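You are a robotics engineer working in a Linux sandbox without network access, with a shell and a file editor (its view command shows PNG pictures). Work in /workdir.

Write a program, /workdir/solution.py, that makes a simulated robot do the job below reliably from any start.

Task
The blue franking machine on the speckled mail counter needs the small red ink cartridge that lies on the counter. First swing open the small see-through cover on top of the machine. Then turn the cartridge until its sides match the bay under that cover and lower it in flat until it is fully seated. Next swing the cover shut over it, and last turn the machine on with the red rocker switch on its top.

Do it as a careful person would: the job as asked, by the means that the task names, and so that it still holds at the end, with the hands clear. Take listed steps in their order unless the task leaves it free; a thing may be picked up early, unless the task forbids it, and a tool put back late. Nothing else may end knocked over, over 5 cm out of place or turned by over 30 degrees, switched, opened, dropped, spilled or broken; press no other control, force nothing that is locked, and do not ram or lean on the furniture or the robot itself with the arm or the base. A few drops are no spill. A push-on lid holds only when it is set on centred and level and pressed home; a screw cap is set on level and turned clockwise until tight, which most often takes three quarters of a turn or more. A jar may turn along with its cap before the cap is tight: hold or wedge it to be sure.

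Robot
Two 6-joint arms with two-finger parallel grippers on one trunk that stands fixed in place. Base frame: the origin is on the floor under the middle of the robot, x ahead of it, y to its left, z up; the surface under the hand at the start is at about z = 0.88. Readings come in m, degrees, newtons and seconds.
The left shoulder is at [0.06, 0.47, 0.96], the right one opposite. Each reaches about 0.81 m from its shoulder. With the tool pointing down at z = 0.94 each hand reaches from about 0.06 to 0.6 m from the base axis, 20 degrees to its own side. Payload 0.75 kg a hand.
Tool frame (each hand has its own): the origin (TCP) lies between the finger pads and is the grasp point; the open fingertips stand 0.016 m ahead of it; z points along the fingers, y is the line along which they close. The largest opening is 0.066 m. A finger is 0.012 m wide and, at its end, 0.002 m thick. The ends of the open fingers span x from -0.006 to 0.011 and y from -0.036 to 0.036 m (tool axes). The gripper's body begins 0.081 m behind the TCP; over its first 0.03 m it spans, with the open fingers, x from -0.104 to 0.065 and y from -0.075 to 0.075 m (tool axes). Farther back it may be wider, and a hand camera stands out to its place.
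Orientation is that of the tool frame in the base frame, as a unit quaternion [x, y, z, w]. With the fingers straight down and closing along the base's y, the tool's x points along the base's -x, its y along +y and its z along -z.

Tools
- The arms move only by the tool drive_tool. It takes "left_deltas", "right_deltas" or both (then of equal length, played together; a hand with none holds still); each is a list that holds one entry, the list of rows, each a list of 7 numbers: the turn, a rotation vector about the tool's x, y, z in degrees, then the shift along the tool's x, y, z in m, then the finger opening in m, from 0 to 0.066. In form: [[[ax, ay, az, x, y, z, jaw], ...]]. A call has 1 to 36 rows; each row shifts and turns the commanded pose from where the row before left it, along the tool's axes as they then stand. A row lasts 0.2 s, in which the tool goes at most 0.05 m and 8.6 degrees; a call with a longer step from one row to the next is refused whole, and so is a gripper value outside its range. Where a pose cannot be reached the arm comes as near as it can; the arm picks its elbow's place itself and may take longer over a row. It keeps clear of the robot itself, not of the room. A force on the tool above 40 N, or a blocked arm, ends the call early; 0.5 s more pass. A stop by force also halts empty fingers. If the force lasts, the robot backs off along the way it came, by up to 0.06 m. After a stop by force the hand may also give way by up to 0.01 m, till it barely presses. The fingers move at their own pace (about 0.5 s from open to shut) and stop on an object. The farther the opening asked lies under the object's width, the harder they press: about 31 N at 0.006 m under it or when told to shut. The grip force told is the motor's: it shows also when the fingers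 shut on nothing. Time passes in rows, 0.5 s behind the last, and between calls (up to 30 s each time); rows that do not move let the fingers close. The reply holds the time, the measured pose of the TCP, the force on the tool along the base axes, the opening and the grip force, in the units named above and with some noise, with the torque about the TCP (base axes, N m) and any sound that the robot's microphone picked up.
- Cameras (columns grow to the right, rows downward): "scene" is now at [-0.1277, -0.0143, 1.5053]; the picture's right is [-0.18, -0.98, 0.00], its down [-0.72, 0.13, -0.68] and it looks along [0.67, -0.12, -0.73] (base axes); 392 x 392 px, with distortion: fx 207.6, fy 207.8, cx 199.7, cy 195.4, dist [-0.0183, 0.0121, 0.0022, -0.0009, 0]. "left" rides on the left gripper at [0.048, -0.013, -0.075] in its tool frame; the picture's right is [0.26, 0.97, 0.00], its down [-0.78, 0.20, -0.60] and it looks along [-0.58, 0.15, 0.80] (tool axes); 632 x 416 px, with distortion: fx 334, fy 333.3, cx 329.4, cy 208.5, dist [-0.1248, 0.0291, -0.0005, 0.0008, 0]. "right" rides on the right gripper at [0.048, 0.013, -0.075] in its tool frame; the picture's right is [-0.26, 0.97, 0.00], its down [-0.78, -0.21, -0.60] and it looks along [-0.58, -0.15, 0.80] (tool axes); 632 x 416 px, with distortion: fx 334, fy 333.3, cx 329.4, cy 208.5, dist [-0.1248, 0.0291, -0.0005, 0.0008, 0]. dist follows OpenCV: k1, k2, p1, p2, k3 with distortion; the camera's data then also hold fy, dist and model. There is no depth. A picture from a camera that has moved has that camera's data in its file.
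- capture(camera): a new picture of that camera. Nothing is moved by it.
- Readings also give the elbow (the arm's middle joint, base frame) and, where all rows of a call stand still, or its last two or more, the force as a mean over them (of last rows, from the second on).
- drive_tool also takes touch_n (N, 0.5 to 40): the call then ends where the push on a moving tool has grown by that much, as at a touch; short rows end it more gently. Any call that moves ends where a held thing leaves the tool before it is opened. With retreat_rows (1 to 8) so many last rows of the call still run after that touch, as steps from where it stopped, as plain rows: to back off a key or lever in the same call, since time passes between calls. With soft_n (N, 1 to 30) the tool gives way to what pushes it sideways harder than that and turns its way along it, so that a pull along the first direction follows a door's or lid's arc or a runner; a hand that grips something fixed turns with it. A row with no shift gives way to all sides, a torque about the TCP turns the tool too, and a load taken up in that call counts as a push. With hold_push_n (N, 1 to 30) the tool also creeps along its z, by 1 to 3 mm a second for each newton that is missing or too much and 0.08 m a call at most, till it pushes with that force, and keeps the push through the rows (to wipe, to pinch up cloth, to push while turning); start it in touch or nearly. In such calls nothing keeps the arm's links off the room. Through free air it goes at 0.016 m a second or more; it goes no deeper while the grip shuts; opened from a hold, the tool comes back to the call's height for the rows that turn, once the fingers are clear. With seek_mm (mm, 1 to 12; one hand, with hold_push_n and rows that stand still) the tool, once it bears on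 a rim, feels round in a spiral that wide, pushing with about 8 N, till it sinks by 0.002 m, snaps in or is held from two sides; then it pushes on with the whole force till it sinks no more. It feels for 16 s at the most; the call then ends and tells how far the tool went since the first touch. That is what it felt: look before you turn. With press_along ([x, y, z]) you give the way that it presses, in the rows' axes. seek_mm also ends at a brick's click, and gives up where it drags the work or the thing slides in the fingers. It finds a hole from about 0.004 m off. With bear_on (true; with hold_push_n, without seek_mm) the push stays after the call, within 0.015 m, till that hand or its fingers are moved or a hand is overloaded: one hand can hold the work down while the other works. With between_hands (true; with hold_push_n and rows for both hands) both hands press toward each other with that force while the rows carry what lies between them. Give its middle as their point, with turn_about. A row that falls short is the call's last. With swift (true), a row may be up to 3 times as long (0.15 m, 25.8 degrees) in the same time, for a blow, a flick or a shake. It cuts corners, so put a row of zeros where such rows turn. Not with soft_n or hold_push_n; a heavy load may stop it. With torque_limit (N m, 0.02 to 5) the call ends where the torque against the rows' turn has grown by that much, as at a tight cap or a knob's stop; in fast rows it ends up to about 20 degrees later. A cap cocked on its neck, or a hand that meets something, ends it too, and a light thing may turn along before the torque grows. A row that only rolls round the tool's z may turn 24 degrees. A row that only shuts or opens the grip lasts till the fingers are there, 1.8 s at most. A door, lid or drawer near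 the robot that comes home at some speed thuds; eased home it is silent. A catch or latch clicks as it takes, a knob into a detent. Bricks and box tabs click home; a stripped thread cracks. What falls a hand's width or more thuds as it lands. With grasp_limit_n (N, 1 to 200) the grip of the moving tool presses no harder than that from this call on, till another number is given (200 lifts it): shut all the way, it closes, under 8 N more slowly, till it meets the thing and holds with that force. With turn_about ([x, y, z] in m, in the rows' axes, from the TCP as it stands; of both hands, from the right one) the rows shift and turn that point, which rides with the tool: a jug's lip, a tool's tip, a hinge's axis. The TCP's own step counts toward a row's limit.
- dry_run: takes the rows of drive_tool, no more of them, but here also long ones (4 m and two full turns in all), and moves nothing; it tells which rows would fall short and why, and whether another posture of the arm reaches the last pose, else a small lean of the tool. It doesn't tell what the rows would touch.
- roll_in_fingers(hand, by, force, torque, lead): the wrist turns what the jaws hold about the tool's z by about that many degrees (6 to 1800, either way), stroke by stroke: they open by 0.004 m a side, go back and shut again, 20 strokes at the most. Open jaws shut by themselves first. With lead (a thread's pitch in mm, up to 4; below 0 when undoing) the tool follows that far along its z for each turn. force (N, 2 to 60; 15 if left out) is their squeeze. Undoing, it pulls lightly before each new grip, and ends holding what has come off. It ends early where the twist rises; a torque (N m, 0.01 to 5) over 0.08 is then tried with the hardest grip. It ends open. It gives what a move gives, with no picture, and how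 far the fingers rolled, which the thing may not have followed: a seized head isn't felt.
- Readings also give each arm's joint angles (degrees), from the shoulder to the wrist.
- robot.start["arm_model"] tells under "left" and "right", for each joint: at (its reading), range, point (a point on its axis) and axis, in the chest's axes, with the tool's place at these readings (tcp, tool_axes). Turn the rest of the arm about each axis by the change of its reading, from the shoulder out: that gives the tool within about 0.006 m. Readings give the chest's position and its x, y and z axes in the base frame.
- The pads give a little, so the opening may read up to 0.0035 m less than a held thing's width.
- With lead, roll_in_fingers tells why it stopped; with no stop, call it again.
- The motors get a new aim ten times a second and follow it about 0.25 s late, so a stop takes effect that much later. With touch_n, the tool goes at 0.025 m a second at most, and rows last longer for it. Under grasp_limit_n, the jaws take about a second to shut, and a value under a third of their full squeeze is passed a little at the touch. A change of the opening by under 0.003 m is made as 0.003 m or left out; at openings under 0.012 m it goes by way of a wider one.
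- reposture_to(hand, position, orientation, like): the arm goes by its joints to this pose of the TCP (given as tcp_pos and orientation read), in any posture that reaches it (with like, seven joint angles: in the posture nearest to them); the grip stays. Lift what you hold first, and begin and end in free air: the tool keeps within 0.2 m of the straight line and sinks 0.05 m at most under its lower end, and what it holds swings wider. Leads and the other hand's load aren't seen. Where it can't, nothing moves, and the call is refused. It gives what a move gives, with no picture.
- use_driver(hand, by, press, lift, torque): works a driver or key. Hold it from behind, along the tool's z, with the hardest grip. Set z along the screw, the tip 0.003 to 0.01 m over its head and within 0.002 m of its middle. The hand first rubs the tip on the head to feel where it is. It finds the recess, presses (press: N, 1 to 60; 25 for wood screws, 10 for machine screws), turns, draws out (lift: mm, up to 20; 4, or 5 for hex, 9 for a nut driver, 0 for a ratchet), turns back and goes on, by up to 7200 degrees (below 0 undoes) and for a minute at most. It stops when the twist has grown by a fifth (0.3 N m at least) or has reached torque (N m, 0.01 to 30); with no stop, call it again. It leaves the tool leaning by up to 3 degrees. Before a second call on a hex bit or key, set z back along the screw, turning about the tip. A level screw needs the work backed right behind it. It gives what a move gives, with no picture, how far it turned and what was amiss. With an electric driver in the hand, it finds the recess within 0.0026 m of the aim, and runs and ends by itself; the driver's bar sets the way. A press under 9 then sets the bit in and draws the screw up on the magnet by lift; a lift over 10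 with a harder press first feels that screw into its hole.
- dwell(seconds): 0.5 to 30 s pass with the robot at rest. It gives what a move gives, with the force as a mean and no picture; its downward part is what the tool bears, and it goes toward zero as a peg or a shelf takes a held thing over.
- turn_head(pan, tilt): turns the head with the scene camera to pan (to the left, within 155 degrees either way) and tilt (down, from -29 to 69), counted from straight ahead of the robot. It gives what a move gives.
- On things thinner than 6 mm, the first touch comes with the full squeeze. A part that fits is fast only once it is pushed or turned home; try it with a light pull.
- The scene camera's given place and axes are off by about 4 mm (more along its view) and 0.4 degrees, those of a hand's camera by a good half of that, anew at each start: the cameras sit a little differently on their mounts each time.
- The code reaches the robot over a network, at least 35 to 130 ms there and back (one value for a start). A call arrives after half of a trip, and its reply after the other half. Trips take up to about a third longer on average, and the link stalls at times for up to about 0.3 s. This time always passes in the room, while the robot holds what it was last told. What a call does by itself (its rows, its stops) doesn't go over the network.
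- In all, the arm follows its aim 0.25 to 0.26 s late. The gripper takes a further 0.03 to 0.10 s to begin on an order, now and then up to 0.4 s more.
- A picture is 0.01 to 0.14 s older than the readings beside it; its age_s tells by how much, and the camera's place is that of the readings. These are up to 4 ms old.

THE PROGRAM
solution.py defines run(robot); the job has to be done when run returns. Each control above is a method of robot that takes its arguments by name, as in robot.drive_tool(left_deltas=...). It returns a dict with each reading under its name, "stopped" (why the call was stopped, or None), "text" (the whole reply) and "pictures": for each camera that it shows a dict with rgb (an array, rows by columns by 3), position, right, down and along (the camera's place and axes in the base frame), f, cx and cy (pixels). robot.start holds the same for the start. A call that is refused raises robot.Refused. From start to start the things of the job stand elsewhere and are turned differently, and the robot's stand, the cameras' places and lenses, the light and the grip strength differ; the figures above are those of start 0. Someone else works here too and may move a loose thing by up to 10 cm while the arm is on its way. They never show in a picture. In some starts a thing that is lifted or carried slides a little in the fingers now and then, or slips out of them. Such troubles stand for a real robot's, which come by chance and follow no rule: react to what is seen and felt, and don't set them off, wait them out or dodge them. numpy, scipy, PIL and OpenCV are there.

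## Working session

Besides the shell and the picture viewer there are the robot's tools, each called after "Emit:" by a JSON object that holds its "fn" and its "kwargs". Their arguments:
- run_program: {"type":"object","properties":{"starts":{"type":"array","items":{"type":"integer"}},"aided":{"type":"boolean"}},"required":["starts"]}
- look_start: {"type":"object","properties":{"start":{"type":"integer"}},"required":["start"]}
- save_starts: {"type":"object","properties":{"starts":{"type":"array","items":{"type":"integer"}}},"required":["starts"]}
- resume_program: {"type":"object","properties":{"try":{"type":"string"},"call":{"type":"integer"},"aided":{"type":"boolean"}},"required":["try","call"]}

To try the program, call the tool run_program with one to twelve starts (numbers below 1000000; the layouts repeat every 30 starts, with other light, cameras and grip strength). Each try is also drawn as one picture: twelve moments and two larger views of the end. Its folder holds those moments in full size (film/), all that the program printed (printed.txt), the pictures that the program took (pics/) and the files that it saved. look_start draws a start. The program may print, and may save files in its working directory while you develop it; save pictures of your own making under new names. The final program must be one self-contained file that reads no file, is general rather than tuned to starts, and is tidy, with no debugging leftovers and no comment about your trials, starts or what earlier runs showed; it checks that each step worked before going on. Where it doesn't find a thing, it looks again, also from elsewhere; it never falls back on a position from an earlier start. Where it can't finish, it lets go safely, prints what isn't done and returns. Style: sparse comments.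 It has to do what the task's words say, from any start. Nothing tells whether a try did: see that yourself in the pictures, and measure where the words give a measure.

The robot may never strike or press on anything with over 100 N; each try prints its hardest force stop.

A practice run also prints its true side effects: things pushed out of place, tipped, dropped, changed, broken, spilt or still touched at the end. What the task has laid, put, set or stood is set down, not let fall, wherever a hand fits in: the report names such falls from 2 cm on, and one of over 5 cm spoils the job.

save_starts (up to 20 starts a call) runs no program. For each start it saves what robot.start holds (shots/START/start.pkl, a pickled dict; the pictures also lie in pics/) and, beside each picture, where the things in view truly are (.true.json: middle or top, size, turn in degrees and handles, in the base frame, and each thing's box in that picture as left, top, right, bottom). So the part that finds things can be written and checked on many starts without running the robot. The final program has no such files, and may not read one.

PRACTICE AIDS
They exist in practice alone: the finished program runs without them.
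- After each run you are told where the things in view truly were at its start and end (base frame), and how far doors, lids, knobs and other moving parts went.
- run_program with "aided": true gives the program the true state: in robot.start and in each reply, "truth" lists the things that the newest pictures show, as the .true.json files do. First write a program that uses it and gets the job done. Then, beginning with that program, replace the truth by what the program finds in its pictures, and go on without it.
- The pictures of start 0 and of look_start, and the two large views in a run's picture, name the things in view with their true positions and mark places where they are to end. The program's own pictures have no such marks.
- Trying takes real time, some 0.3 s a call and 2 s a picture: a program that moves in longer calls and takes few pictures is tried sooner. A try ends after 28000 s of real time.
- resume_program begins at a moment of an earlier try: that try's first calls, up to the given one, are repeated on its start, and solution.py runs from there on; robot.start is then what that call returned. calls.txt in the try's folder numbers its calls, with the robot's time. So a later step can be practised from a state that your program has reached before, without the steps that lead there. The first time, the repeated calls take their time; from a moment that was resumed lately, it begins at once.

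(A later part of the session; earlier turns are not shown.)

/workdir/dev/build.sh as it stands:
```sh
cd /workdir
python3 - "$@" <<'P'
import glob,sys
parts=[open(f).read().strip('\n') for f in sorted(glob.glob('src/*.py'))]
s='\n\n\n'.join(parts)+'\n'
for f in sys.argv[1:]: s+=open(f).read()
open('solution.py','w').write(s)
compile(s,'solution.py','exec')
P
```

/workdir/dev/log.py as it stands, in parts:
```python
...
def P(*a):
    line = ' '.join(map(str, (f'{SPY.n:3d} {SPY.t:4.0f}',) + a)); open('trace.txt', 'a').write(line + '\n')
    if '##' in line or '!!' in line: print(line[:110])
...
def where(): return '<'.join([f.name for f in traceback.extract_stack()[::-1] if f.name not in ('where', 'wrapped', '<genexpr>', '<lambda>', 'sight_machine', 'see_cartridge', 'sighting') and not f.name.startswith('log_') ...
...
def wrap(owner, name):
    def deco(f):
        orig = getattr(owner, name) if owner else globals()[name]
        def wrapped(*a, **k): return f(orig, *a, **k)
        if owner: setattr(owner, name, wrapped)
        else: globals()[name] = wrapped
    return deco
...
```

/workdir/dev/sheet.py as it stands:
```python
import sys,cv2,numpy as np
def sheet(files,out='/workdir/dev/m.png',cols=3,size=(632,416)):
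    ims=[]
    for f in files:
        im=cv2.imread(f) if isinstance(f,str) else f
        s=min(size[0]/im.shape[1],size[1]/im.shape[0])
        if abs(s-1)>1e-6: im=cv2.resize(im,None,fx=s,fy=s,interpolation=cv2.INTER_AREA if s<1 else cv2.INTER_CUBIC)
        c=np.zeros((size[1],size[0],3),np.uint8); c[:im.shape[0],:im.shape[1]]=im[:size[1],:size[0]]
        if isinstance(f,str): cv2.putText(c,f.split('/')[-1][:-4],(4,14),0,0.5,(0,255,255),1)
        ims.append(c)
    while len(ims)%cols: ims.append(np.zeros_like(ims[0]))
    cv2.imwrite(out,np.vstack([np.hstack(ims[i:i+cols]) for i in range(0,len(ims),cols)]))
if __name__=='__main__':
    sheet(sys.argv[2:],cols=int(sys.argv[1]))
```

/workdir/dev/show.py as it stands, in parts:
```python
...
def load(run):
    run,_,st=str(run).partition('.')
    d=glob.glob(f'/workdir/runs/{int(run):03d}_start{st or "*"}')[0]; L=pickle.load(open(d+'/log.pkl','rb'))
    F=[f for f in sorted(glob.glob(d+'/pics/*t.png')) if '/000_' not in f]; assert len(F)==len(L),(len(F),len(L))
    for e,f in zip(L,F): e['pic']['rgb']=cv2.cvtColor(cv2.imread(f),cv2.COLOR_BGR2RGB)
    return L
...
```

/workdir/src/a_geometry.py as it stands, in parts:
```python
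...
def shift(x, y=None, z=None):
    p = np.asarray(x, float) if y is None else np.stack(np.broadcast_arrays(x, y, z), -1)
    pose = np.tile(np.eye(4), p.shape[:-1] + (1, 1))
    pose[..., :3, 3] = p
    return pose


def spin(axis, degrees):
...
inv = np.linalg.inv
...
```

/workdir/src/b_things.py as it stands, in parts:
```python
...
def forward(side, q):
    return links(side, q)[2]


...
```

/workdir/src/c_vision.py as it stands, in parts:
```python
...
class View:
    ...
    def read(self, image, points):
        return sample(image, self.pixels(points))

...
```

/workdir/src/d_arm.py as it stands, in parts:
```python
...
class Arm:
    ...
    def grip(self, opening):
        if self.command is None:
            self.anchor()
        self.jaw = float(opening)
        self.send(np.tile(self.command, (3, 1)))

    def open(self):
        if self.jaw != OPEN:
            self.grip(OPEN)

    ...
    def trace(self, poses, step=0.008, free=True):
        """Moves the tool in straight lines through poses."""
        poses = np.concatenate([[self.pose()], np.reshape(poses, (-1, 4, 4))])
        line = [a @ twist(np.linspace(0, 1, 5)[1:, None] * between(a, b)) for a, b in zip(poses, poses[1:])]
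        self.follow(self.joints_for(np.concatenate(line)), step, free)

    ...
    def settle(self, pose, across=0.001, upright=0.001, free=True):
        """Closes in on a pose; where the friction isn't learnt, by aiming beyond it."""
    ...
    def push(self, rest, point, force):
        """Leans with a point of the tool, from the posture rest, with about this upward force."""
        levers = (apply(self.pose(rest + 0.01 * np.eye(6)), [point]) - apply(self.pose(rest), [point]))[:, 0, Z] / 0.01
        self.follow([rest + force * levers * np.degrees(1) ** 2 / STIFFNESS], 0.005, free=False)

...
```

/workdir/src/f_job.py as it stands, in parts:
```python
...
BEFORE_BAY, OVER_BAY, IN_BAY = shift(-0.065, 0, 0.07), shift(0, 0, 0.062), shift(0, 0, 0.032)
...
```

```bash
cd /workdir && cat > dev/fault.py <<'E'

FAULTS = {(385, 145): ('rim', 0.007, 0, 0), (263, 35): ('rim', -0.007, 0, 0), (387, 42): ('rim', 0, 0, 14), (331, 86): ('rim', 0, 0.006, 0),
          (277, 279): ('drop', 0, 0), (283, 352): ('drop', 0.03, 0.07), (323, 267): ('drop', -0.09, 0.0), (340, 148): ('rim', -0.004, -0.004, 0)}
FAULT = []
@wrap(Job, '__init__')
def log_(orig, self, robot):
    orig(self, robot); globals()['JOB'] = self
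    c = next(t['centre'] for t in robot.start['truth'] if 'cartridge' in t['name'])
    k = min(FAULTS, key=lambda k: np.hypot(k[0] - c[0] * 1e3, k[1] - c[1] * 1e3)); FAULT.append(FAULTS[k]); P('## fault', FAULT)
@wrap(Arm, 'lower')
def log_(orig, self, pose):
    if FAULT and FAULT[0][0] == 'rim':
        _, x, y, t = FAULT.pop()
        self.settle(JOB.room.machine @ shift(x, y, 0.059) @ spin(Z, t) @ inv(JOB.held), 0.001, 0.002); return 0
    return orig(self, pose)
@wrap(Job, 'check_hold')
def log_(orig, self, arm, view):
    if FAULT and FAULT[0][0] == 'drop' and 'insert' in where():
        _, x, y = FAULT.pop()
        arm.trace(self.room.machine @ shift(x, y, -0.02) @ BEFORE_BAY @ inv(self.held)); arm.grip(0.06); arm.grip(0)
    return orig(self, arm, view)
E
sh dev/build.sh dev/log.py dev/fault.py && echo ok
```

```text
ok
```

Emit:
{"fn": "run_program", "kwargs": {"starts": [0,1,2,5,6,7,16,29], "aided": true}}

```text
start 0: the program ran to its end; ended at 179 s after 104 calls; force stops 0; side effects: none; picture: runs/014_start0/film.png
truly, at the start (base frame, m): franker ink cover middle [0.602, -0.23, 1.058], turned to -0.0 degrees (shut 0.0, open 100.0); franker ink cartridge middle [0.385, 0.145, 0.896], turned -24.0 degrees; franker ink bay top [0.606, -0.23, 1.019], turned -90.0 degrees; tax notice middle [0.45, -0.5, 0.88], its own corners [[0.307, -0.397, 0.881], [0.315, -0.613, 0.881], [0.593, -0.603, 0.88], [0.586, -0.387, 0.88]], 100% lying open; franking machine refill key middle [0.494, -0.27, 0.991], slid to -0.0 (shut 0.0, open 0.002); franking machine priority key middle [0.494, -0.22, 0.991], slid to -0.0 (shut 0.0, open 0.002); franking machine large key middle [0.494, -0.175, 0.991], slid to -0.0 (shut 0.0, open 0.002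); franking machine letter key middle [0.494, -0.13, 0.991], slid to -0.0 (shut 0.0, open 0.002); outgoing post tray middle [0.43, -0.81, 0.905], turned -90.0 degrees
truly, at the end (base frame, m): franker ink cover middle [0.602, -0.23, 1.058], turned to -0.0 degrees (shut 0.0, open 100.0); franker ink cartridge middle [0.606, -0.229, 1.036], turned 88.0 degrees; franker ink bay top [0.606, -0.23, 1.019], turned -90.0 degrees; tax notice middle [0.45, -0.5, 0.88], its own corners [[0.307, -0.397, 0.881], [0.315, -0.613, 0.881], [0.593, -0.603, 0.88], [0.586, -0.387, 0.88]], 100% lying open; franking machine refill key middle [0.494, -0.27, 0.991], slid to -0.0 (shut 0.0, open 0.002); franking machine priority key middle [0.494, -0.22, 0.991], slid to -0.0 (shut 0.0, open 0.002); franking machine large key middle [0.494, -0.175, 0.991], slid to -0.0 (shut 0.0, open 0.002); franking machine letter key middle [0.494, -0.13, 0.991], slid to -0.0 (shut 0.0, open 0.002)
truly, parts that move: franker ink cover turns from 0 (shut) to 100 (open) degrees: -0 at the start, -0 to 100 on the way, -0 at the end; franking machine refill key slides from 0 (shut) to 2 (open) mm: -0 at the start, -0 to -0 on the way, -0 at the end; franking machine priority key slides from 0 (shut) to 2 (open) mm: -0 at the start, -0 to -0 on the way, -0 at the end; franking machine large key slides from 0 (shut) to 2 (open) mm: -0 at the start, -0 to -0 on the way, -0 at the end; franking machine letter key slides from 0 (shut) to 2 (open) mm: -0 at the start, -0 to -0 on the way, -0 at the end; second mail drawer slides from 0 (shut) to 390 (open) mm: 0 at the start, 0 to 0 on the way, 0 at the end; franking machine power switch turns from -12 (shut) to 12 (open) degrees: -12 at the start, -12 to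 12 on the way, 12 at the end; franking machine zero key slides from 0 (shut) to 2 (open) mm: -0 at the start, -0 to -0 on the way, -0 at the end
  0    0 ## fault [('rim', 0.007, 0, 0)]
 90  151 ## TROUBLE the right hand is held up @ settle<switch_on

start 1: the program ran to its end; ended at 615 s after 428 calls; force stops 0; side effects: none; picture: runs/014_start1/film.png
truly, at the start (base frame, m): franker ink cover middle [0.552, -0.18, 1.058], turned to -0.0 degrees (shut 0.0, open 100.0); franker ink cartridge middle [0.263, 0.035, 0.896], turned -41.0 degrees; franker ink bay top [0.555, -0.18, 1.019], turned -90.0 degrees; tax notice middle [0.4, -0.45, 0.88], its own corners [[0.257, -0.347, 0.881], [0.265, -0.563, 0.881], [0.543, -0.553, 0.88], [0.536, -0.337, 0.88]], 100% lying open; franking machine refill key middle [0.444, -0.22, 0.991], slid to -0.0 (shut 0.0, open 0.002); franking machine priority key middle [0.444, -0.17, 0.991], slid to -0.0 (shut 0.0, open 0.002); outgoing post tray middle [0.38, -0.76, 0.905], turned -90.0 degrees; annual accounts middle [0.53, -0.76, 0.998], turned -90.0 degrees; franking machine large key middle [0.444, -0.125, 0.991], slid to -0.0 (shut 0.0, open 0.002); audit report middle [0.572, -0.76, 0.998], turned -90.0 degrees; franking machine letter key middle [0.444, -0.08, 0.991], slid to -0.0 (shut 0.0, open 0.002)
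truly, at the end (base frame, m): franker ink cover middle [0.587, -0.18, 1.088], turned to 100.0 degrees (shut 0.0, open 100.0); franker ink cartridge middle [0.557, -0.18, 1.039], turned -99.0 degrees; franker ink bay top [0.555, -0.18, 1.019], turned -90.0 degrees; tax notice middle [0.4, -0.45, 0.88], its own corners [[0.257, -0.347, 0.881], [0.265, -0.563, 0.881], [0.543, -0.553, 0.88], [0.536, -0.337, 0.88]], 100% lying open; franking machine refill key middle [0.444, -0.22, 0.991], slid to -0.0 (shut 0.0, open 0.002); franking machine priority key middle [0.444, -0.17, 0.991], slid to -0.0 (shut 0.0, open 0.002); outgoing post tray middle [0.38, -0.76, 0.905], turned -90.0 degrees; annual accounts middle [0.53, -0.76, 0.998], turned -90.0 degrees; franking machine large key middle [0.444, -0.125, 0.991], slid to -0.0 (shut 0.0, open 0.002); audit report middle [0.572, -0.76, 0.998], turned -90.0 degrees; franking machine letter key middle [0.444, -0.08, 0.991], slid to -0.0 (shut 0.0, open 0.002)
truly, parts that move: franker ink cover turns from 0 (shut) to 100 (open) degrees: -0 at the start, -0 to 100 on the way, 100 at the end; franking machine refill key slides from 0 (shut) to 2 (open) mm: -0 at the start, -0 to -0 on the way, -0 at the end; franking machine priority key slides from 0 (shut) to 2 (open) mm: -0 at the start, -0 to -0 on the way, -0 at the end; franking machine large key slides from 0 (shut) to 2 (open) mm: -0 at the start, -0 to -0 on the way, -0 at the end; franking machine letter key slides from 0 (shut) to 2 (open) mm: -0 at the start, -0 to -0 on the way, -0 at the end; second mail drawer slides from 0 (shut) to 390 (open) mm: 0 at the start, 0 to 0 on the way, 0 at the end; franking machine power switch turns from -12 (shut) to 12 (open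) degrees: -12 at the start, -12 to -12 on the way, -12 at the end; franking machine zero key slides from 0 (shut) to 2 (open) mm: -0 at the start, -0 to -0 on the way, -0 at the end
  0    0 ## fault [('rim', -0.007, 0, 0)]
 42   72 ## TROUBLE the cartridge is not seated @ load_cartridge
 84  123 ## TROUBLE the ink cartridge is not in sight @ locate_cartridge<load_cartridge
124  178 ## TROUBLE the cartridge is out of reach @ cheapest<restage
138  198 ## TROUBLE the cartridge is out of reach @ cheapest<restage
171  261 ## TROUBLE the cartridge is out of reach @ cheapest<restage
198  298 ## TROUBLE the cartridge is out of reach @ cheapest<restage
247  359 ## TROUBLE the ink cartridge is not in sight @ locate_cartridge<load_cartridge
294  420 ## TROUBLE the ink cartridge is not in sight @ locate_cartridge<load_cartridge
327  473 ## TROUBLE the cartridge is out of reach @ cheapest<restage
358  515 ## TROUBLE the cartridge is out of reach @ cheapest<restage
389  555 ## TROUBLE the cartridge is out of reach @ cheapest<restage
426  606 ## TROUBLE the ink cartridge is not in sight @ locate_cartridge<load_cartridge
Not done: seat the cartridge, shut the cover, switch the machine on (the ink cartridge is not in sight).

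start 2: the program ran to its end; ended at 281 s after 168 calls; force stops 0; side effects: none; picture: runs/014_start2/film.png
truly, at the start (base frame, m): franker ink cover middle [0.602, -0.23, 1.058], turned to -0.0 degrees (shut 0.0, open 100.0); franker ink cartridge middle [0.387, 0.042, 0.896], turned 70.0 degrees; franker ink bay top [0.606, -0.23, 1.019], turned -90.0 degrees; tax notice middle [0.45, -0.5, 0.88], its own corners [[0.307, -0.397, 0.881], [0.314, -0.613, 0.881], [0.593, -0.603, 0.88], [0.586, -0.388, 0.88]], 100% lying open; franking machine refill key middle [0.494, -0.27, 0.991], slid to -0.0 (shut 0.0, open 0.002); franking machine priority key middle [0.494, -0.22, 0.991], slid to -0.0 (shut 0.0, open 0.002); franking machine large key middle [0.494, -0.175, 0.991], slid to -0.0 (shut 0.0, open 0.002); franking machine letter key middle [0.494, -0.13, 0.991], slid to -0.0 (shut 0.0, open 0.002); outgoing post tray middle [0.43, -0.81, 0.905], turned -90.0 degrees
truly, at the end (base frame, m): franker ink cover middle [0.637, -0.23, 1.088], turned to 100.0 degrees (shut 0.0, open 100.0); franker ink cartridge middle [0.604, -0.23, 1.072], turned 104.0 degrees; franker ink bay top [0.606, -0.23, 1.019], turned -90.0 degrees; tax notice middle [0.45, -0.5, 0.88], its own corners [[0.307, -0.397, 0.881], [0.314, -0.613, 0.881], [0.593, -0.603, 0.88], [0.586, -0.388, 0.88]], 100% lying open; franking machine refill key middle [0.494, -0.27, 0.991], slid to -0.0 (shut 0.0, open 0.002); franking machine priority key middle [0.494, -0.22, 0.991], slid to -0.0 (shut 0.0, open 0.002); franking machine large key middle [0.494, -0.175, 0.991], slid to -0.0 (shut 0.0, open 0.002); franking machine letter key middle [0.494, -0.13, 0.991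], slid to -0.0 (shut 0.0, open 0.002); outgoing post tray middle [0.43, -0.81, 0.905], turned -90.0 degrees
truly, parts that move: franker ink cover turns from 0 (shut) to 100 (open) degrees: -0 at the start, -0 to 100 on the way, 100 at the end; franking machine refill key slides from 0 (shut) to 2 (open) mm: -0 at the start, -0 to -0 on the way, -0 at the end; franking machine priority key slides from 0 (shut) to 2 (open) mm: -0 at the start, -0 to -0 on the way, -0 at the end; franking machine large key slides from 0 (shut) to 2 (open) mm: -0 at the start, -0 to -0 on the way, -0 at the end; franking machine letter key slides from 0 (shut) to 2 (open) mm: -0 at the start, -0 to -0 on the way, -0 at the end; second mail drawer slides from 0 (shut) to 390 (open) mm: 0 at the start, 0 to 0 on the way, 0 at the end; franking machine power switch turns from -12 (shut) to 12 (open) degrees: -12 at the start, -12 to -12 on the way, -12 at the end; franking machine zero key slides from 0 (shut) to 2 (open) mm: -0 at the start, -0 to -0 on the way, -0 at the end
  0    0 ## fault [('rim', 0, 0, 14)]
 64  110 ## TROUBLE the cartridge is not seated @ load_cartridge
 79  133 ## TROUBLE the cartridge can no longer be taken this way @ pick<restage
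 86  145 ## TROUBLE the cartridge is not where it was @ pick<restage
 93  158 ## TROUBLE the cartridge can no longer be taken this way @ pick<restage
112  186 ## TROUBLE the cartridge is not where it was @ pick<restage
119  197 ## TROUBLE the cartridge can no longer be taken this way @ pick<restage
126  210 ## TROUBLE the cartridge is not where it was @ pick<restage
133  222 ## TROUBLE the cartridge can no longer be taken this way @ pick<restage
140  234 ## TROUBLE the cartridge is not where it was @ pick<restage
152  252 ## TROUBLE the cartridge is not where it was @ pick<restage
159  263 ## TROUBLE the cartridge is not where it was @ pick<restage
166  276 ## TROUBLE the cartridge is not where it was @ pick<restage
Not done: seat the cartridge, shut the cover, switch the machine on (the cartridge is not where it was).

start 5: the program ran to its end; ended at 755 s after 520 calls; force stops 0; side effects: none; picture: runs/014_start5/film.png
truly, at the start (base frame, m): franker ink cover middle [0.552, -0.18, 1.058], turned to -0.0 degrees (shut 0.0, open 100.0); franker ink cartridge middle [0.331, 0.086, 0.896], turned -167.0 degrees; franker ink bay top [0.556, -0.18, 1.019], turned -90.0 degrees; tax notice middle [0.4, -0.45, 0.88], its own corners [[0.257, -0.347, 0.881], [0.264, -0.563, 0.881], [0.543, -0.553, 0.88], [0.536, -0.338, 0.88]], 100% lying open; franking machine refill key middle [0.444, -0.22, 0.991], slid to -0.0 (shut 0.0, open 0.002); franking machine priority key middle [0.444, -0.17, 0.991], slid to -0.0 (shut 0.0, open 0.002); outgoing post tray middle [0.38, -0.76, 0.905], turned -90.0 degrees; annual accounts middle [0.53, -0.76, 0.998], turned -90.0 degrees; franking machine large key middle [0.444, -0.125, 0.991], slid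 to -0.0 (shut 0.0, open 0.002); audit report middle [0.572, -0.76, 0.998], turned -90.0 degrees; franking machine letter key middle [0.444, -0.08, 0.991], slid to -0.0 (shut 0.0, open 0.002)
truly, at the end (base frame, m): franker ink cover middle [0.587, -0.18, 1.088], turned to 100.0 degrees (shut 0.0, open 100.0); franker ink cartridge middle [0.558, -0.19, 1.043], turned -154.0 degrees; franker ink bay top [0.556, -0.18, 1.019], turned -90.0 degrees; tax notice middle [0.4, -0.45, 0.88], its own corners [[0.257, -0.347, 0.881], [0.264, -0.563, 0.881], [0.543, -0.553, 0.88], [0.536, -0.338, 0.88]], 100% lying open; franking machine refill key middle [0.444, -0.22, 0.991], slid to -0.0 (shut 0.0, open 0.002); franking machine priority key middle [0.444, -0.17, 0.991], slid to -0.0 (shut 0.0, open 0.002); outgoing post tray middle [0.38, -0.76, 0.905], turned -90.0 degrees; annual accounts middle [0.53, -0.76, 0.998], turned -90.0 degrees; franking machine large key middle [0.444, -0.125, 0.991], slid to -0.0 (shut 0.0, open 0.002); audit report middle [0.572, -0.76, 0.998], turned -90.0 degrees; franking machine letter key middle [0.444, -0.08, 0.991], slid to -0.0 (shut 0.0, open 0.002)
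truly, parts that move: franker ink cover turns from 0 (shut) to 100 (open) degrees: -0 at the start, -0 to 100 on the way, 100 at the end; franking machine refill key slides from 0 (shut) to 2 (open) mm: -0 at the start, -0 to -0 on the way, -0 at the end; franking machine priority key slides from 0 (shut) to 2 (open) mm: -0 at the start, -0 to -0 on the way, -0 at the end; franking machine large key slides from 0 (shut) to 2 (open) mm: -0 at the start, -0 to -0 on the way, -0 at the end; franking machine letter key slides from 0 (shut) to 2 (open) mm: -0 at the start, -0 to -0 on the way, -0 at the end; second mail drawer slides from 0 (shut) to 390 (open) mm: 0 at the start, 0 to 0 on the way, 0 at the end; franking machine power switch turns from -12 (shut) to 12 (open) degrees: -12 at the start, -12 to -12 on the way, -12 at the end; franking machine zero key slides from 0 (shut) to 2 (open) mm: -0 at the start, -0 to -0 on the way, -0 at the end
  0    0 ## fault [('rim', 0, 0.006, 0)]
 63  116 ## TROUBLE the cartridge is not seated @ load_cartridge
104  167 ## TROUBLE the ink cartridge is not in sight @ locate_cartridge<load_cartridge
150  236 ## TROUBLE the ink cartridge is not in sight @ locate_cartridge<load_cartridge
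193  296 ## TROUBLE the ink cartridge is not in sight @ locate_cartridge<load_cartridge
236  356 ## TROUBLE the ink cartridge is not in sight @ locate_cartridge<load_cartridge
283  421 ## TROUBLE the ink cartridge is not in sight @ locate_cartridge<load_cartridge
308  459 ## TROUBLE the cartridge is out of reach @ cheapest<restage
349  516 ## TROUBLE the ink cartridge is not in sight @ locate_cartridge<load_cartridge
392  572 ## TROUBLE the ink cartridge is not in sight @ locate_cartridge<load_cartridge
427  622 ## TROUBLE the cartridge is out of reach @ cheapest<restage
476  686 ## TROUBLE the ink cartridge is not in sight @ locate_cartridge<load_cartridge
518  747 ## TROUBLE the cartridge is out of reach @ cheapest<restage
Not done: seat the cartridge, shut the cover, switch the machine on (the cartridge is out of reach).

start 6: the program ran to its end; ended at 784 s after 471 calls; force stops 0; side effects: ink cartridge on the floor; picture: runs/014_start6/film.png
truly, at the start (base frame, m): franker ink cover middle [0.552, -0.08, 1.058], turned to -0.0 degrees (shut 0.0, open 100.0); franker ink cartridge middle [0.277, 0.279, 0.896], turned 164.0 degrees; franker ink bay top [0.556, -0.08, 1.019], turned -90.0 degrees; tax notice middle [0.4, -0.35, 0.88], its own corners [[0.257, -0.247, 0.881], [0.264, -0.463, 0.881], [0.543, -0.453, 0.88], [0.536, -0.238, 0.88]], 100% lying open; outgoing post tray middle [0.38, -0.66, 0.905], turned -90.0 degrees; annual accounts middle [0.53, -0.66, 0.998], turned -90.0 degrees; audit report middle [0.572, -0.66, 0.998], turned -90.0 degrees; report cooling rack middle [0.56, -0.66, 0.935], turned -90.0 degrees; franking machine refill key middle [0.444, -0.12, 0.991], slid to -0.0 (shut 0.0, open 0.002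)
truly, at the end (base frame, m): franker ink cover middle [0.587, -0.08, 1.088], turned to 100.0 degrees (shut 0.0, open 100.0); franker ink cartridge middle [0.283, -0.369, 0.016], turned 148.0 degrees; franker ink bay top [0.556, -0.08, 1.019], turned -90.0 degrees; tax notice middle [0.4, -0.35, 0.88], its own corners [[0.257, -0.247, 0.881], [0.264, -0.463, 0.881], [0.543, -0.453, 0.88], [0.536, -0.238, 0.88]], 100% lying open; outgoing post tray middle [0.38, -0.66, 0.905], turned -90.0 degrees; annual accounts middle [0.53, -0.66, 0.998], turned -90.0 degrees; audit report middle [0.572, -0.66, 0.998], turned -90.0 degrees; report cooling rack middle [0.56, -0.66, 0.935], turned -90.0 degrees; franking machine refill key middle [0.444, -0.12, 0.991], slid to -0.0 (shut 0.0, open 0.002)
truly, parts that move: franker ink cover turns from 0 (shut) to 100 (open) degrees: -0 at the start, -0 to 100 on the way, 100 at the end; franking machine refill key slides from 0 (shut) to 2 (open) mm: -0 at the start, -0 to -0 on the way, -0 at the end; franking machine priority key slides from 0 (shut) to 2 (open) mm: -0 at the start, -0 to -0 on the way, -0 at the end; franking machine large key slides from 0 (shut) to 2 (open) mm: -0 at the start, -0 to -0 on the way, -0 at the end; franking machine letter key slides from 0 (shut) to 2 (open) mm: -0 at the start, -0 to -0 on the way, -0 at the end; second mail drawer slides from 0 (shut) to 390 (open) mm: 0 at the start, 0 to 0 on the way, 0 at the end; franking machine power switch turns from -12 (shut) to 12 (open) degrees: -12 at the start, -12 to -12 on the way, -12 at the end; franking machine zero key slides from 0 (shut) to 2 (open) mm: -0 at the start, -0 to -0 on the way, -0 at the end
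  0    0 ## fault [('drop', 0, 0)]
 55  106 ## TROUBLE the cartridge has slipped out @ check_hold<insert
 90  163 ## TROUBLE the ink cartridge is not in sight @ locate_cartridge<load_cartridge
121  203 ## TROUBLE the ink cartridge is not in sight @ locate_cartridge<load_cartridge
160  264 ## TROUBLE the ink cartridge is not in sight @ locate_cartridge<load_cartridge
186  299 ## TROUBLE the ink cartridge is not in sight @ locate_cartridge<load_cartridge
224  365 ## TROUBLE the ink cartridge is not in sight @ locate_cartridge<load_cartridge
260  425 ## TROUBLE the ink cartridge is not in sight @ locate_cartridge<load_cartridge
301  501 ## TROUBLE the ink cartridge is not in sight @ locate_cartridge<load_cartridge
333  556 ## TROUBLE the cartridge is out of reach @ cheapest<restage
378  622 ## TROUBLE the ink cartridge is not in sight @ locate_cartridge<load_cartridge
422  698 ## TROUBLE the ink cartridge is not in sight @ locate_cartridge<load_cartridge
469  777 ## TROUBLE the ink cartridge is not in sight @ locate_cartridge<load_cartridge
Not done: seat the cartridge, shut the cover, switch the machine on (the ink cartridge is not in sight).

start 7: the program ran to its end; ended at 218 s after 116 calls; force stops 0; side effects: none; picture: runs/014_start7/film.png
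truly, at the start (base frame, m): franker ink cover middle [0.552, 0.02, 1.058], turned to -0.0 degrees (shut 0.0, open 100.0); franker ink cartridge middle [0.283, 0.352, 0.896], turned 170.0 degrees; franker ink bay top [0.556, 0.02, 1.019], turned -90.0 degrees; outgoing post tray middle [0.38, -0.56, 0.905], turned -90.0 degrees; annual accounts middle [0.53, -0.56, 0.998], turned -90.0 degrees; audit report middle [0.572, -0.56, 0.998], turned -90.0 degrees; report cooling rack middle [0.56, -0.56, 0.935], turned -90.0 degrees; tax notice middle [0.4, -0.25, 0.88], its own corners [[0.257, -0.147, 0.881], [0.264, -0.363, 0.881], [0.543, -0.353, 0.88], [0.536, -0.138, 0.88]], 100% lying open; franking machine letter key middle [0.444, 0.12, 0.991], slid to -0.0 (shut 0.0, open 0.002)
truly, at the end (base frame, m): franker ink cover middle [0.551, 0.02, 1.058], turned to -0.0 degrees (shut 0.0, open 100.0); franker ink cartridge middle [0.556, 0.02, 1.036], turned -94.0 degrees; franker ink bay top [0.555, 0.02, 1.019], turned -90.0 degrees; franking machine power switch middle [0.571, 0.15, 1.018], turned to 12.0 degrees (shut -12.0, open 12.0); outgoing post tray middle [0.38, -0.56, 0.905], turned -90.0 degrees; annual accounts middle [0.53, -0.56, 0.998], turned -90.0 degrees; audit report middle [0.572, -0.56, 0.998], turned -90.0 degrees; report cooling rack middle [0.56, -0.56, 0.935], turned -90.0 degrees; tax notice middle [0.4, -0.25, 0.88], its own corners [[0.257, -0.147, 0.881], [0.264, -0.363, 0.881], [0.543, -0.353, 0.88], [0.536, -0.138, 0.88]], 100% lying open; franking machine letter key middle [0.444, 0.12, 0.991], slid to -0.0 (shut 0.0, open 0.002)
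truly, parts that move: franker ink cover turns from 0 (shut) to 100 (open) degrees: -0 at the start, -0 to 100 on the way, -0 at the end; franking machine letter key slides from 0 (shut) to 2 (open) mm: -0 at the start, -0 to -0 on the way, -0 at the end; franking machine large key slides from 0 (shut) to 2 (open) mm: -0 at the start, -0 to -0 on the way, -0 at the end; franking machine priority key slides from 0 (shut) to 2 (open) mm: -0 at the start, -0 to -0 on the way, -0 at the end; franking machine refill key slides from 0 (shut) to 2 (open) mm: -0 at the start, -0 to -0 on the way, -0 at the end; second mail drawer slides from 0 (shut) to 390 (open) mm: 0 at the start, 0 to 0 on the way, 0 at the end; franking machine power switch turns from -12 (shut) to 12 (open) degrees: -12 at the start, -12 to 12 on the way, 12 at the end; franking machine zero key slides from 0 (shut) to 2 (open) mm: -0 at the start, -0 to -0 on the way, -0 at the end
  0    0 ## fault [('drop', 0.03, 0.07)]
 55  108 ## TROUBLE the cartridge has slipped out @ check_hold<insert

start 16: the program ran to its end; ended at 151 s after 88 calls; force stops 0; side effects: none; picture: runs/014_start16/film.png
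truly, at the start (base frame, m): franker ink cover middle [0.552, 0.02, 1.058], turned to -0.0 degrees (shut 0.0, open 100.0); franker ink cartridge middle [0.323, 0.267, 0.896], turned 123.0 degrees; franker ink bay top [0.556, 0.02, 1.019], turned -90.0 degrees; outgoing post tray middle [0.38, -0.56, 0.905], turned -90.0 degrees; annual accounts middle [0.53, -0.56, 0.998], turned -90.0 degrees; audit report middle [0.572, -0.56, 0.998], turned -90.0 degrees; report cooling rack middle [0.56, -0.56, 0.935], turned -90.0 degrees; tax notice middle [0.4, -0.25, 0.88], its own corners [[0.257, -0.147, 0.881], [0.264, -0.363, 0.881], [0.543, -0.353, 0.88], [0.536, -0.138, 0.88]], 100% lying open; franking machine letter key middle [0.444, 0.12, 0.991], slid to -0.0 (shut 0.0, open 0.002); first mail drawer middle [0.452, 0.425, 0.737], slid to 0.0 (shut 0.0, open 0.39)
truly, at the end (base frame, m): franker ink cover middle [0.551, 0.02, 1.058], turned to -0.0 degrees (shut 0.0, open 100.0); franker ink cartridge middle [0.554, 0.021, 1.036], turned 92.0 degrees; franker ink bay top [0.555, 0.02, 1.019], turned -90.0 degrees; franking machine power switch middle [0.571, 0.15, 1.018], turned to 12.0 degrees (shut -12.0, open 12.0); outgoing post tray middle [0.38, -0.56, 0.905], turned -90.0 degrees; annual accounts middle [0.53, -0.56, 0.998], turned -90.0 degrees; audit report middle [0.572, -0.56, 0.998], turned -90.0 degrees; report cooling rack middle [0.56, -0.56, 0.935], turned -90.0 degrees; tax notice middle [0.4, -0.25, 0.88], its own corners [[0.257, -0.147, 0.881], [0.264, -0.363, 0.881], [0.543, -0.353, 0.88], [0.536, -0.138, 0.88]], 100% lying open; franking machine letter key middle [0.444, 0.12, 0.991], slid to -0.0 (shut 0.0, open 0.002)
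truly, parts that move: franker ink cover turns from 0 (shut) to 100 (open) degrees: -0 at the start, -0 to 100 on the way, -0 at the end; franking machine letter key slides from 0 (shut) to 2 (open) mm: -0 at the start, -0 to -0 on the way, -0 at the end; first mail drawer slides from 0 (shut) to 390 (open) mm: 0 at the start, 0 to 0 on the way, 0 at the end; franking machine priority key slides from 0 (shut) to 2 (open) mm: -0 at the start, -0 to -0 on the way, -0 at the end; franking machine large key slides from 0 (shut) to 2 (open) mm: -0 at the start, -0 to -0 on the way, -0 at the end; franking machine refill key slides from 0 (shut) to 2 (open) mm: -0 at the start, -0 to -0 on the way, -0 at the end; second mail drawer slides from 0 (shut) to 390 (open) mm: 0 at the start, 0 to 0 on the way, 0 at the end; franking machine power switch turns from -12 (shut) to 12 (open) degrees: -12 at the start, -12 to 12 on the way, 12 at the end
  0    0 ## fault [('drop', -0.09, 0.0)]
 33   58 ## TROUBLE the cartridge has slipped out @ check_hold<insert

start 29: the program ran to its end; ended at 226 s after 116 calls; force stops 4, the hardest at 40 N; side effects: none; picture: runs/014_start29/film.png
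truly, at the start (base frame, m): franker ink cartridge middle [0.34, 0.148, 0.896], turned 95.0 degrees; franker ink bay top [0.606, -0.03, 1.019], turned -90.0 degrees; outgoing post tray middle [0.43, -0.61, 0.905], turned -90.0 degrees; annual accounts middle [0.58, -0.61, 0.998], turned -90.0 degrees; tax notice middle [0.45, -0.3, 0.88], its own corners [[0.307, -0.197, 0.881], [0.315, -0.413, 0.881], [0.593, -0.403, 0.88], [0.586, -0.187, 0.88]], 100% lying open; audit report middle [0.622, -0.61, 0.998], turned -90.0 degrees; report cooling rack middle [0.61, -0.61, 0.935], turned -90.0 degrees
truly, at the end (base frame, m): franker ink cover middle [0.637, -0.03, 1.088], turned to 100.0 degrees (shut 0.0, open 100.0); franker ink cartridge middle [0.608, -0.034, 1.071], turned -82.0 degrees; franker ink bay top [0.605, -0.03, 1.019], turned -90.0 degrees; outgoing post tray middle [0.43, -0.61, 0.905], turned -90.0 degrees; annual accounts middle [0.58, -0.61, 0.998], turned -90.0 degrees; tax notice middle [0.45, -0.3, 0.88], its own corners [[0.307, -0.197, 0.881], [0.315, -0.413, 0.881], [0.593, -0.403, 0.88], [0.586, -0.187, 0.88]], 100% lying open; audit report middle [0.622, -0.61, 0.998], turned -90.0 degrees; report cooling rack middle [0.61, -0.61, 0.935], turned -90.0 degrees
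truly, parts that move: franker ink cover turns from 0 (shut) to 100 (open) degrees: -0 at the start, -0 to 100 on the way, 100 at the end; franking machine priority key slides from 0 (shut) to 2 (open) mm: -0 at the start, -0 to -0 on the way, -0 at the end; franking machine large key slides from 0 (shut) to 2 (open) mm: -0 at the start, -0 to -0 on the way, -0 at the end; franking machine refill key slides from 0 (shut) to 2 (open) mm: -0 at the start, -0 to -0 on the way, -0 at the end; franking machine letter key slides from 0 (shut) to 2 (open) mm: -0 at the start, -0 to -0 on the way, -0 at the end; second mail drawer slides from 0 (shut) to 390 (open) mm: 0 at the start, 0 to 0 on the way, 0 at the end; franking machine power switch turns from -12 (shut) to 12 (open) degrees: -12 at the start, -12 to -12 on the way, -12 at the end; franking machine zero key slides from 0 (shut) to 2 (open) mm: -0 at the start, -0 to -0 on the way, -0 at the end
  0    0 ## fault [('rim', -0.004, -0.004, 0)]
 54  108 !! stopped drive_tool stopped in row 1 (right hand): the force on the tool passed its limit at 40 N (
 56  110 !! stopped drive_tool stopped in row 2 (right hand): the force on the tool passed its limit at 40 N (
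 59  113 !! stopped drive_tool stopped in row 4 (right hand): the force on the tool passed its limit at 40 N (
 61  116 !! stopped drive_tool stopped in row 4 (right hand): the force on the tool passed its limit at 40 N (
 73  130 ## TROUBLE the cartridge is not seated @ load_cartridge
 84  152 ## TROUBLE the cartridge is out of reach @ cheapest<restage
 87  158 ## TROUBLE the cartridge is out of reach @ cheapest<restage
 90  165 ## TROUBLE the cartridge is out of reach @ cheapest<restage
 93  172 ## TROUBLE the cartridge is out of reach @ cheapest<restage
 96  178 ## TROUBLE the cartridge is out of reach @ cheapest<restage
 99  184 ## TROUBLE the cartridge is out of reach @ cheapest<restage
102  190 ## TROUBLE the cartridge is out of reach @ cheapest<restage
105  196 ## TROUBLE the cartridge is out of reach @ cheapest<restage
108  202 ## TROUBLE the cartridge is out of reach @ cheapest<restage
111  208 ## TROUBLE the cartridge is out of reach @ cheapest<restage
114  214 ## TROUBLE the cartridge is out of reach @ cheapest<restage
Not done: seat the cartridge, shut the cover, switch the machine on (the cartridge is out of reach).
```

```bash
cd /workdir && for s in 1 2 5 29; do echo == $s; grep -n "look_into_bay\|STANCE\|TROUBLE\|PICK" runs/014_start$s/trace.txt | head -16 | cut -c1-150; done; echo; sed -n '/switch_on/,$p' runs/014_start0/trace.txt | cut -c1-170 | head -30
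```

```text
== 1
3:  5   10 STANCE the cover right pitch 70 head 8 cam top roll 0 bend 79
16: 20   36 PICK right pitch 48 head 52 cam top span 0.048 [  69.9   26.9   94.7  -48.2   18.3 -121.9]
40: 40   70 STANCE the bay right pitch 60 head 8 cam top roll 0 bend 85
41: 42   72 M[9] 173 sur 0.3 [ 0. -0. -0.] [-0.4  0.2  0.6] cov 100.0 sw -12.0 align<look_into_bay
42: 42   72 C[9] 0.57 sur 3.4 [ 6.1 10.2 -4.1] [ 2.1 -0.5  4.9] look_into_bay<seat
43: 42   72 ## TROUBLE the cartridge is not seated @ load_cartridge
46: 45   75 STANCE the bay right pitch 60 head 8 cam top roll 0 bend 85
47: 47   77 M[11] 179 sur 0.1 [-0.  0.  0.] [-0.3  0.5  0.3] cov 100.0 sw -12.0 align<look_into_bay
48: 47   77 C[11] 0.60 sur 3.4 [ 7.6 10.2 -2.1] [ 2.  -1.9  4.9] look_into_bay<seat
87: 84  123 ## TROUBLE the ink cartridge is not in sight @ locate_cartridge<load_cartridge
90: 87  132 STANCE the bay right pitch 60 head 8 cam top roll 0 bend 85
91: 89  134 M[25] 171 sur 0.8 [-0.1  0.1 -0. ] [-0.4  0.3  1. ] cov 100.0 sw -12.0 align<look_into_bay
92: 89  134 C[25] 0.55 sur 3.6 [ 6.1 10.3 -4.7] [ 2.2 -0.4  4.8] look_into_bay<seat
133:124  178 ## TROUBLE the cartridge is out of reach @ cheapest<restage
161:138  198 ## TROUBLE the cartridge is out of reach @ cheapest<restage
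208:171  261 ## TROUBLE the cartridge is out of reach @ cheapest<restage
== 2
3:  4    8 STANCE the cover right pitch 70 head 8 cam top roll 0 bend 76
20: 24   46 PICK left pitch 10 head -21 cam low span 0.048 [54.6 32.3 73.  -3.5 62.8 35.9]
42: 42   76 PICK right pitch 50 head 0 cam top span 0.048 [ 74.9  40.6  70.7 -49.3  65.9 -80.4]
64: 62  108 STANCE the bay right pitch 60 head 8 cam top roll 0 bend 84
65: 64  110 M[14] 172 sur 0.3 [-0.  -0.  -0.1] [-0.7  0.2  0.5] cov 100.0 sw -12.0 align<look_into_bay
66: 64  110 C[14] 0.35 sur 6.1 [-6.3 -0.1  5.5] [ 2.  -4.9 15.8] look_into_bay<seat
67: 64  110 ## TROUBLE the cartridge is not seated @ load_cartridge
70: 67  113 STANCE the bay right pitch 60 head 8 cam top roll 0 bend 84
71: 69  114 M[16] 166 sur 0.2 [ 0.  -0.  -0.1] [-0.5  0.1  0.5] cov 100.0 sw -12.0 align<look_into_bay
72: 69  114 C[16] 0.33 sur 5.8 [-6.4 -0.2  5.5] [ 2.  -4.7 15.4] look_into_bay<seat
78: 77  128 PICK right pitch 52 head 15 cam low span 0.048 [ 25.   15.4  80.1 -11.7  35.   22.3]
82: 79  133 ## TROUBLE the cartridge can no longer be taken this way @ pick<restage
91: 84  140 PICK right pitch 52 head 14 cam low span 0.048 [ 25.3  15.2  80.5 -13.8  34.6  24.7]
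94: 86  145 ## TROUBLE the cartridge is not where it was @ pick<restage
101: 91  152 PICK right pitch 51 head 15 cam low span 0.048 [ 25.3  16.1  78.6 -11.9  36.8  23.1]
105: 93  158 ## TROUBLE the cartridge can no longer be taken this way @ pick<restage
== 5
3:  5   10 STANCE the cover right pitch 70 head 8 cam top roll 0 bend 80
15: 21   41 PICK left pitch 0 head -169 cam low span 0.040 [  56.2   25.    84.7   -1.6   68.8 -114.8]
32: 36   79 PICK right pitch 50 head 3 cam top span 0.048 [ 80.6  39.9  72.5 -55.4  64.2 -82. ]
61: 61  114 STANCE the bay right pitch 60 head 8 cam top roll 0 bend 86
62: 63  116 M[13] 168 sur 0.1 [-0.  0. -0.] [-0.3 -0.1  0.2] cov 100.0 sw -12.0 align<look_into_bay
63: 63  116 C[13] 0.17 sur 2.7 [ 0.5  6.1 -0.2] [ 2.9 -0.  12.5] look_into_bay<seat
64: 63  116 ## TROUBLE the cartridge is not seated @ load_cartridge
67: 66  119 STANCE the bay right pitch 60 head 8 cam top roll 0 bend 86
68: 68  121 M[15] 170 sur 0.2 [-0.  0. -0.] [-0.3 -0.5  0.3] cov 100.0 sw -12.0 align<look_into_bay
69: 68  121 C[15] 0.15 sur 2.7 [ 0.2  6.1 -0.1] [ 2.9 -0.  12.5] look_into_bay<seat
104:104  167 ## TROUBLE the ink cartridge is not in sight @ locate_cartridge<load_cartridge
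107:108  180 STANCE the bay right pitch 60 head 14 cam top roll 0 bend 88
108:110  182 M[29] 183 sur 0.2 [-0. -0.  0.] [-0.3  0.3  0.8] cov 100.0 sw -12.0 align<look_into_bay
109:110  182 C[29] 0.20 sur 2.7 [ 0.6  6.  -0.3] [ 2.9 -0.  12.6] look_into_bay<seat
160:150  236 ## TROUBLE the ink cartridge is not in sight @ locate_cartridge<load_cartridge
163:153  247 STANCE the bay right pitch 60 head 8 cam top roll 0 bend 86
== 29
3:  4    8 STANCE the cover right pitch 70 head 14 cam top roll 0 bend 31
17: 23   42 PICK left pitch 0 head 66 cam low span 0.048 [49.2 18.7 95.4 -0.3 65.  49.4]
38: 40   85 PICK right pitch 68 head 5 cam top span 0.048 [ 78.1  44.1  76.6 -76.4  65.6 -65.7]
69: 71  128 STANCE the bay right pitch 60 head 20 cam top roll 0 bend 46
70: 73  130 M[14] 186 sur 0.9 [ 0.   0.2 -0.2] [-0.1 -0.8  0.6] cov 100.0 sw -12.0 align<look_into_bay
71: 73  130 C[14] 0.30 sur 21.9 [-13.3   4.9  10.6] [-7.  -3.7 32.2] look_into_bay<seat
72: 73  130 ## TROUBLE the cartridge is not seated @ load_cartridge
75: 76  134 STANCE the bay right pitch 60 head 20 cam top roll 0 bend 46
76: 78  135 M[16] 189 sur 0.6 [ 0.1  0.1 -0.1] [-0.3 -1.   0.6] cov 100.0 sw -12.0 align<look_into_bay
77: 78  135 C[16] 0.03 sur 0.0 [-0.1 -0.4  0.1] [-0.2 -0.  -0.8] look_into_bay<seat
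81: 84  152 ## TROUBLE the cartridge is out of reach @ cheapest<restage
86: 87  158 ## TROUBLE the cartridge is out of reach @ cheapest<restage
91: 90  165 ## TROUBLE the cartridge is out of reach @ cheapest<restage
96: 93  172 ## TROUBLE the cartridge is out of reach @ cheapest<restage
101: 96  178 ## TROUBLE the cartridge is out of reach @ cheapest<restage
106: 99  184 ## TROUBLE the cartridge is out of reach @ cheapest<restage

 81  142 M[18] 179 sur 0.2 [ 0.  0. -0.] [ 0.7 -0.1  0.8] cov -0.0 sw -12.0 align<switch_on
 83  143 M[19] 179 sur 0.1 [-0.   0.1  0. ] [-0.   0.  -0.1] cov -0.0 sw -12.0 align<switch_on
 85  144 M[20] 176 sur 0.0 [-0.  0.  0.] [0.2 0.1 0.1] cov -0.0 sw -12.0 align<switch_on
 90  151 ## TROUBLE the right hand is held up @ settle<switch_on
 91  153    trace miss [ 0.6  0.1 -9.2] [-0.4 -0.8 -0. ] F [14.5, 11.1, 1.9] [0.22, -0.22, 0.08] bend 40 recover
 93  155 M[21] 259 sur 0.1 [-0.  -0.   0.1] [-0.8  0.4 -0.4] cov -0.0 sw -12.0 visit_machine<stance
 93  155 STANCE the switch right pitch 48 head 25 cam top roll 0 bend 41
 95  158 M[22] 174 sur 0.2 [0. 0. 0.] [ 0.8 -0.1  0.6] cov -0.0 sw -12.0 align<switch_on
 99  165    trace miss [0.6 1.  3.5] [ 0.2  0.5 -0.6] F [19.5, 15.7, 6.1] [-0.21, 0.22, -0.04] bend 44 press
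100  166 .. heard: click
100  166 push -5 moved [ 0.1 -1.  -3.1] lag [-0.29, -0.16, -0.31, -0.25, -0.22, -0.93] F [-13.6, -11.4, 1.5]
103  171 M[23] 262 sur 0.0 [ 0.  -0.   0.1] [-0.7  0.3 -0.2] cov -0.0 sw 12.0 visit_machine<switch_on
103  171    display_is_on True
```

```bash
cd /workdir && rm -f dev/m.png && python3 dev/show.py 2 014.1:9 014.2:14 014.5:13 014.29:14; ls dev/m.png; grep -n "look_into_bay" runs/014_start0/trace.txt | cut -c1-150; python3 - <<'E'
import pickle,numpy as np
np.set_printoptions(precision=2,suppress=True,linewidth=200)
import glob
exec('\n'.join(open(f).read() for f in sorted(glob.glob('/workdir/src/*.py'))))
P=pickle.load(open('/workdir/runs/014_start0/push.pkl','rb'))
for p in P:
    if 80<=p[0]<=100:
        T=shift(p[8][6:])@forward(p[1],p[2]+p[8][:6])
        print(p[0],T[:3,3]*1e3,'q',p[2],'lag',p[2]-p[3],'F',p[4],p[7])
E
```

```text
dev/m.png
62: 63  115 M[13] 163 sur 0.3 [ 0.1  0.  -0.1] [-0.2 -0.5  0.5] cov 100.0 sw -12.0 align<look_into_bay
63: 63  115 C[13] 1.00 sur 0.3 [-0.   0.6 -1.4] [ 1.7  0.9 -0.8] look_into_bay<seat
80 [ 539.98 -112.97 1064.22] q [  40.3    19.32   75.66  -17.27   37.95 -153.49] lag [-0.29  0.13  1.02 -0.02 -0.2   0.  ] F [-12.1, -11.3, -4.8] follow<travel
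82 [ 540.2  -112.4  1063.73] q [  40.31   19.44   75.43  -17.27   38.03 -153.49] lag [-0.22  0.16  1.07 -0.14 -0.26  0.14] F [-13.8, -12.0, -5.7] follow<trace
84 [ 540.53 -111.16 1067.74] q [  40.26   19.57   74.43  -16.36   38.82 -154.46] lag [-0.17  0.41  0.63  0.26  0.18 -0.37] F [-10.2, -7.4, -3.2] follow<trace
86 [ 600.16  -76.45 1048.72] q [  39.03   35.95   51.13  -13.58   45.24 -158.49] lag [ 0.03  0.69  0.26 -0.11  0.36 -0.05] F [-19.5, -15.2, -6.9] follow<trace
87 [ 598.68  -76.09 1043.26] q [  39.03   36.06   51.64  -13.1    45.23 -158.81] lag [-0.35  3.19 -0.36  0.39  0.04 -0.39] F [22.5, 19.5, 5.2] follow<trace
88 [ 599.6   -77.38 1053.05] q [  39.02   35.78   50.55  -13.48   46.06 -158.88] lag [-0.37  2.91  0.33  0.33  0.34 -0.3 ] F [10.5, 7.7, -3.5] follow<trace
89 [ 596.33  -75.21 1045.37] q [  39.32   35.61   52.11  -13.6    45.13 -158.01] lag [-0.2   2.76  0.47 -0.06 -0.29  0.1 ] F [22.7, 18.2, 5.2] follow<trace
90 [ 598.44  -77.42 1062.34] q [  38.98   35.2    50.04  -12.91   46.48 -158.99] lag [-0.1   2.09  0.64  0.31  0.21 -0.17] F [-2.3, -1.6, -5.9] follow<trace
91 [ 578.9   -86.72 1093.36] q [  39.66   30.65   51.54  -13.01   50.45 -159.07] lag [-0.17  2.8   0.1  -0.17 -0.09  0.15] F [14.5, 11.1, 1.9] follow<trace
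92 [ 514.65 -214.77 1117.66] q [  39.45    1.3    98.19  -53.9    33.33 -112.71] lag [-0.08  2.26 -0.13 -0.14  0.23  0.27] F [12.6, 10.1, 2.7] follow<travel
94 [ 538.93 -108.88 1068.37] q [  40.45   19.46   74.68  -16.25   38.36 -154.47] lag [-0.16  0.23  0.65  0.4   0.07 -0.43] F [-10.4, -8.9, -3.8] follow<travel
96 [ 598.75  -74.58 1050.23] q [  38.98   35.77   51.22  -12.61   44.93 -159.22] lag [-0.16  0.6   0.49  0.55  0.05 -0.36] F [-20.2, -15.5, -7.1] follow<trace
97 [ 598.33  -76.56 1045.93] q [  38.99   35.83   51.62  -13.08   45.25 -159.18] lag [-0.28  3.08 -0.48  0.27  0.35 -0.37] F [22.2, 17.3, 5.2] follow<trace
98 [ 599.08  -76.06 1053.87] q [  39.01   35.71   50.64  -13.09   45.67 -159.2 ] lag [-0.33  2.91  0.27  0.18  0.21 -0.28] F [7.5, 5.7, -2.7] follow<trace
99 [ 598.47  -74.91 1036.46] q [  39.1    35.26   55.04  -14.19   41.24 -158.1 ] lag [-0.21  2.27 -0.49  0.15  0.05 -0.69] F [19.5, 15.7, 6.1] follow<trace
100 [ 598.41  -75.94 1033.1 ] q [  39.02   35.38   55.26  -14.09   41.35 -158.91] lag [-0.29 -0.16 -0.31 -0.25 -0.22 -0.93] F [-13.6, -11.4, 1.5] follow<push
```

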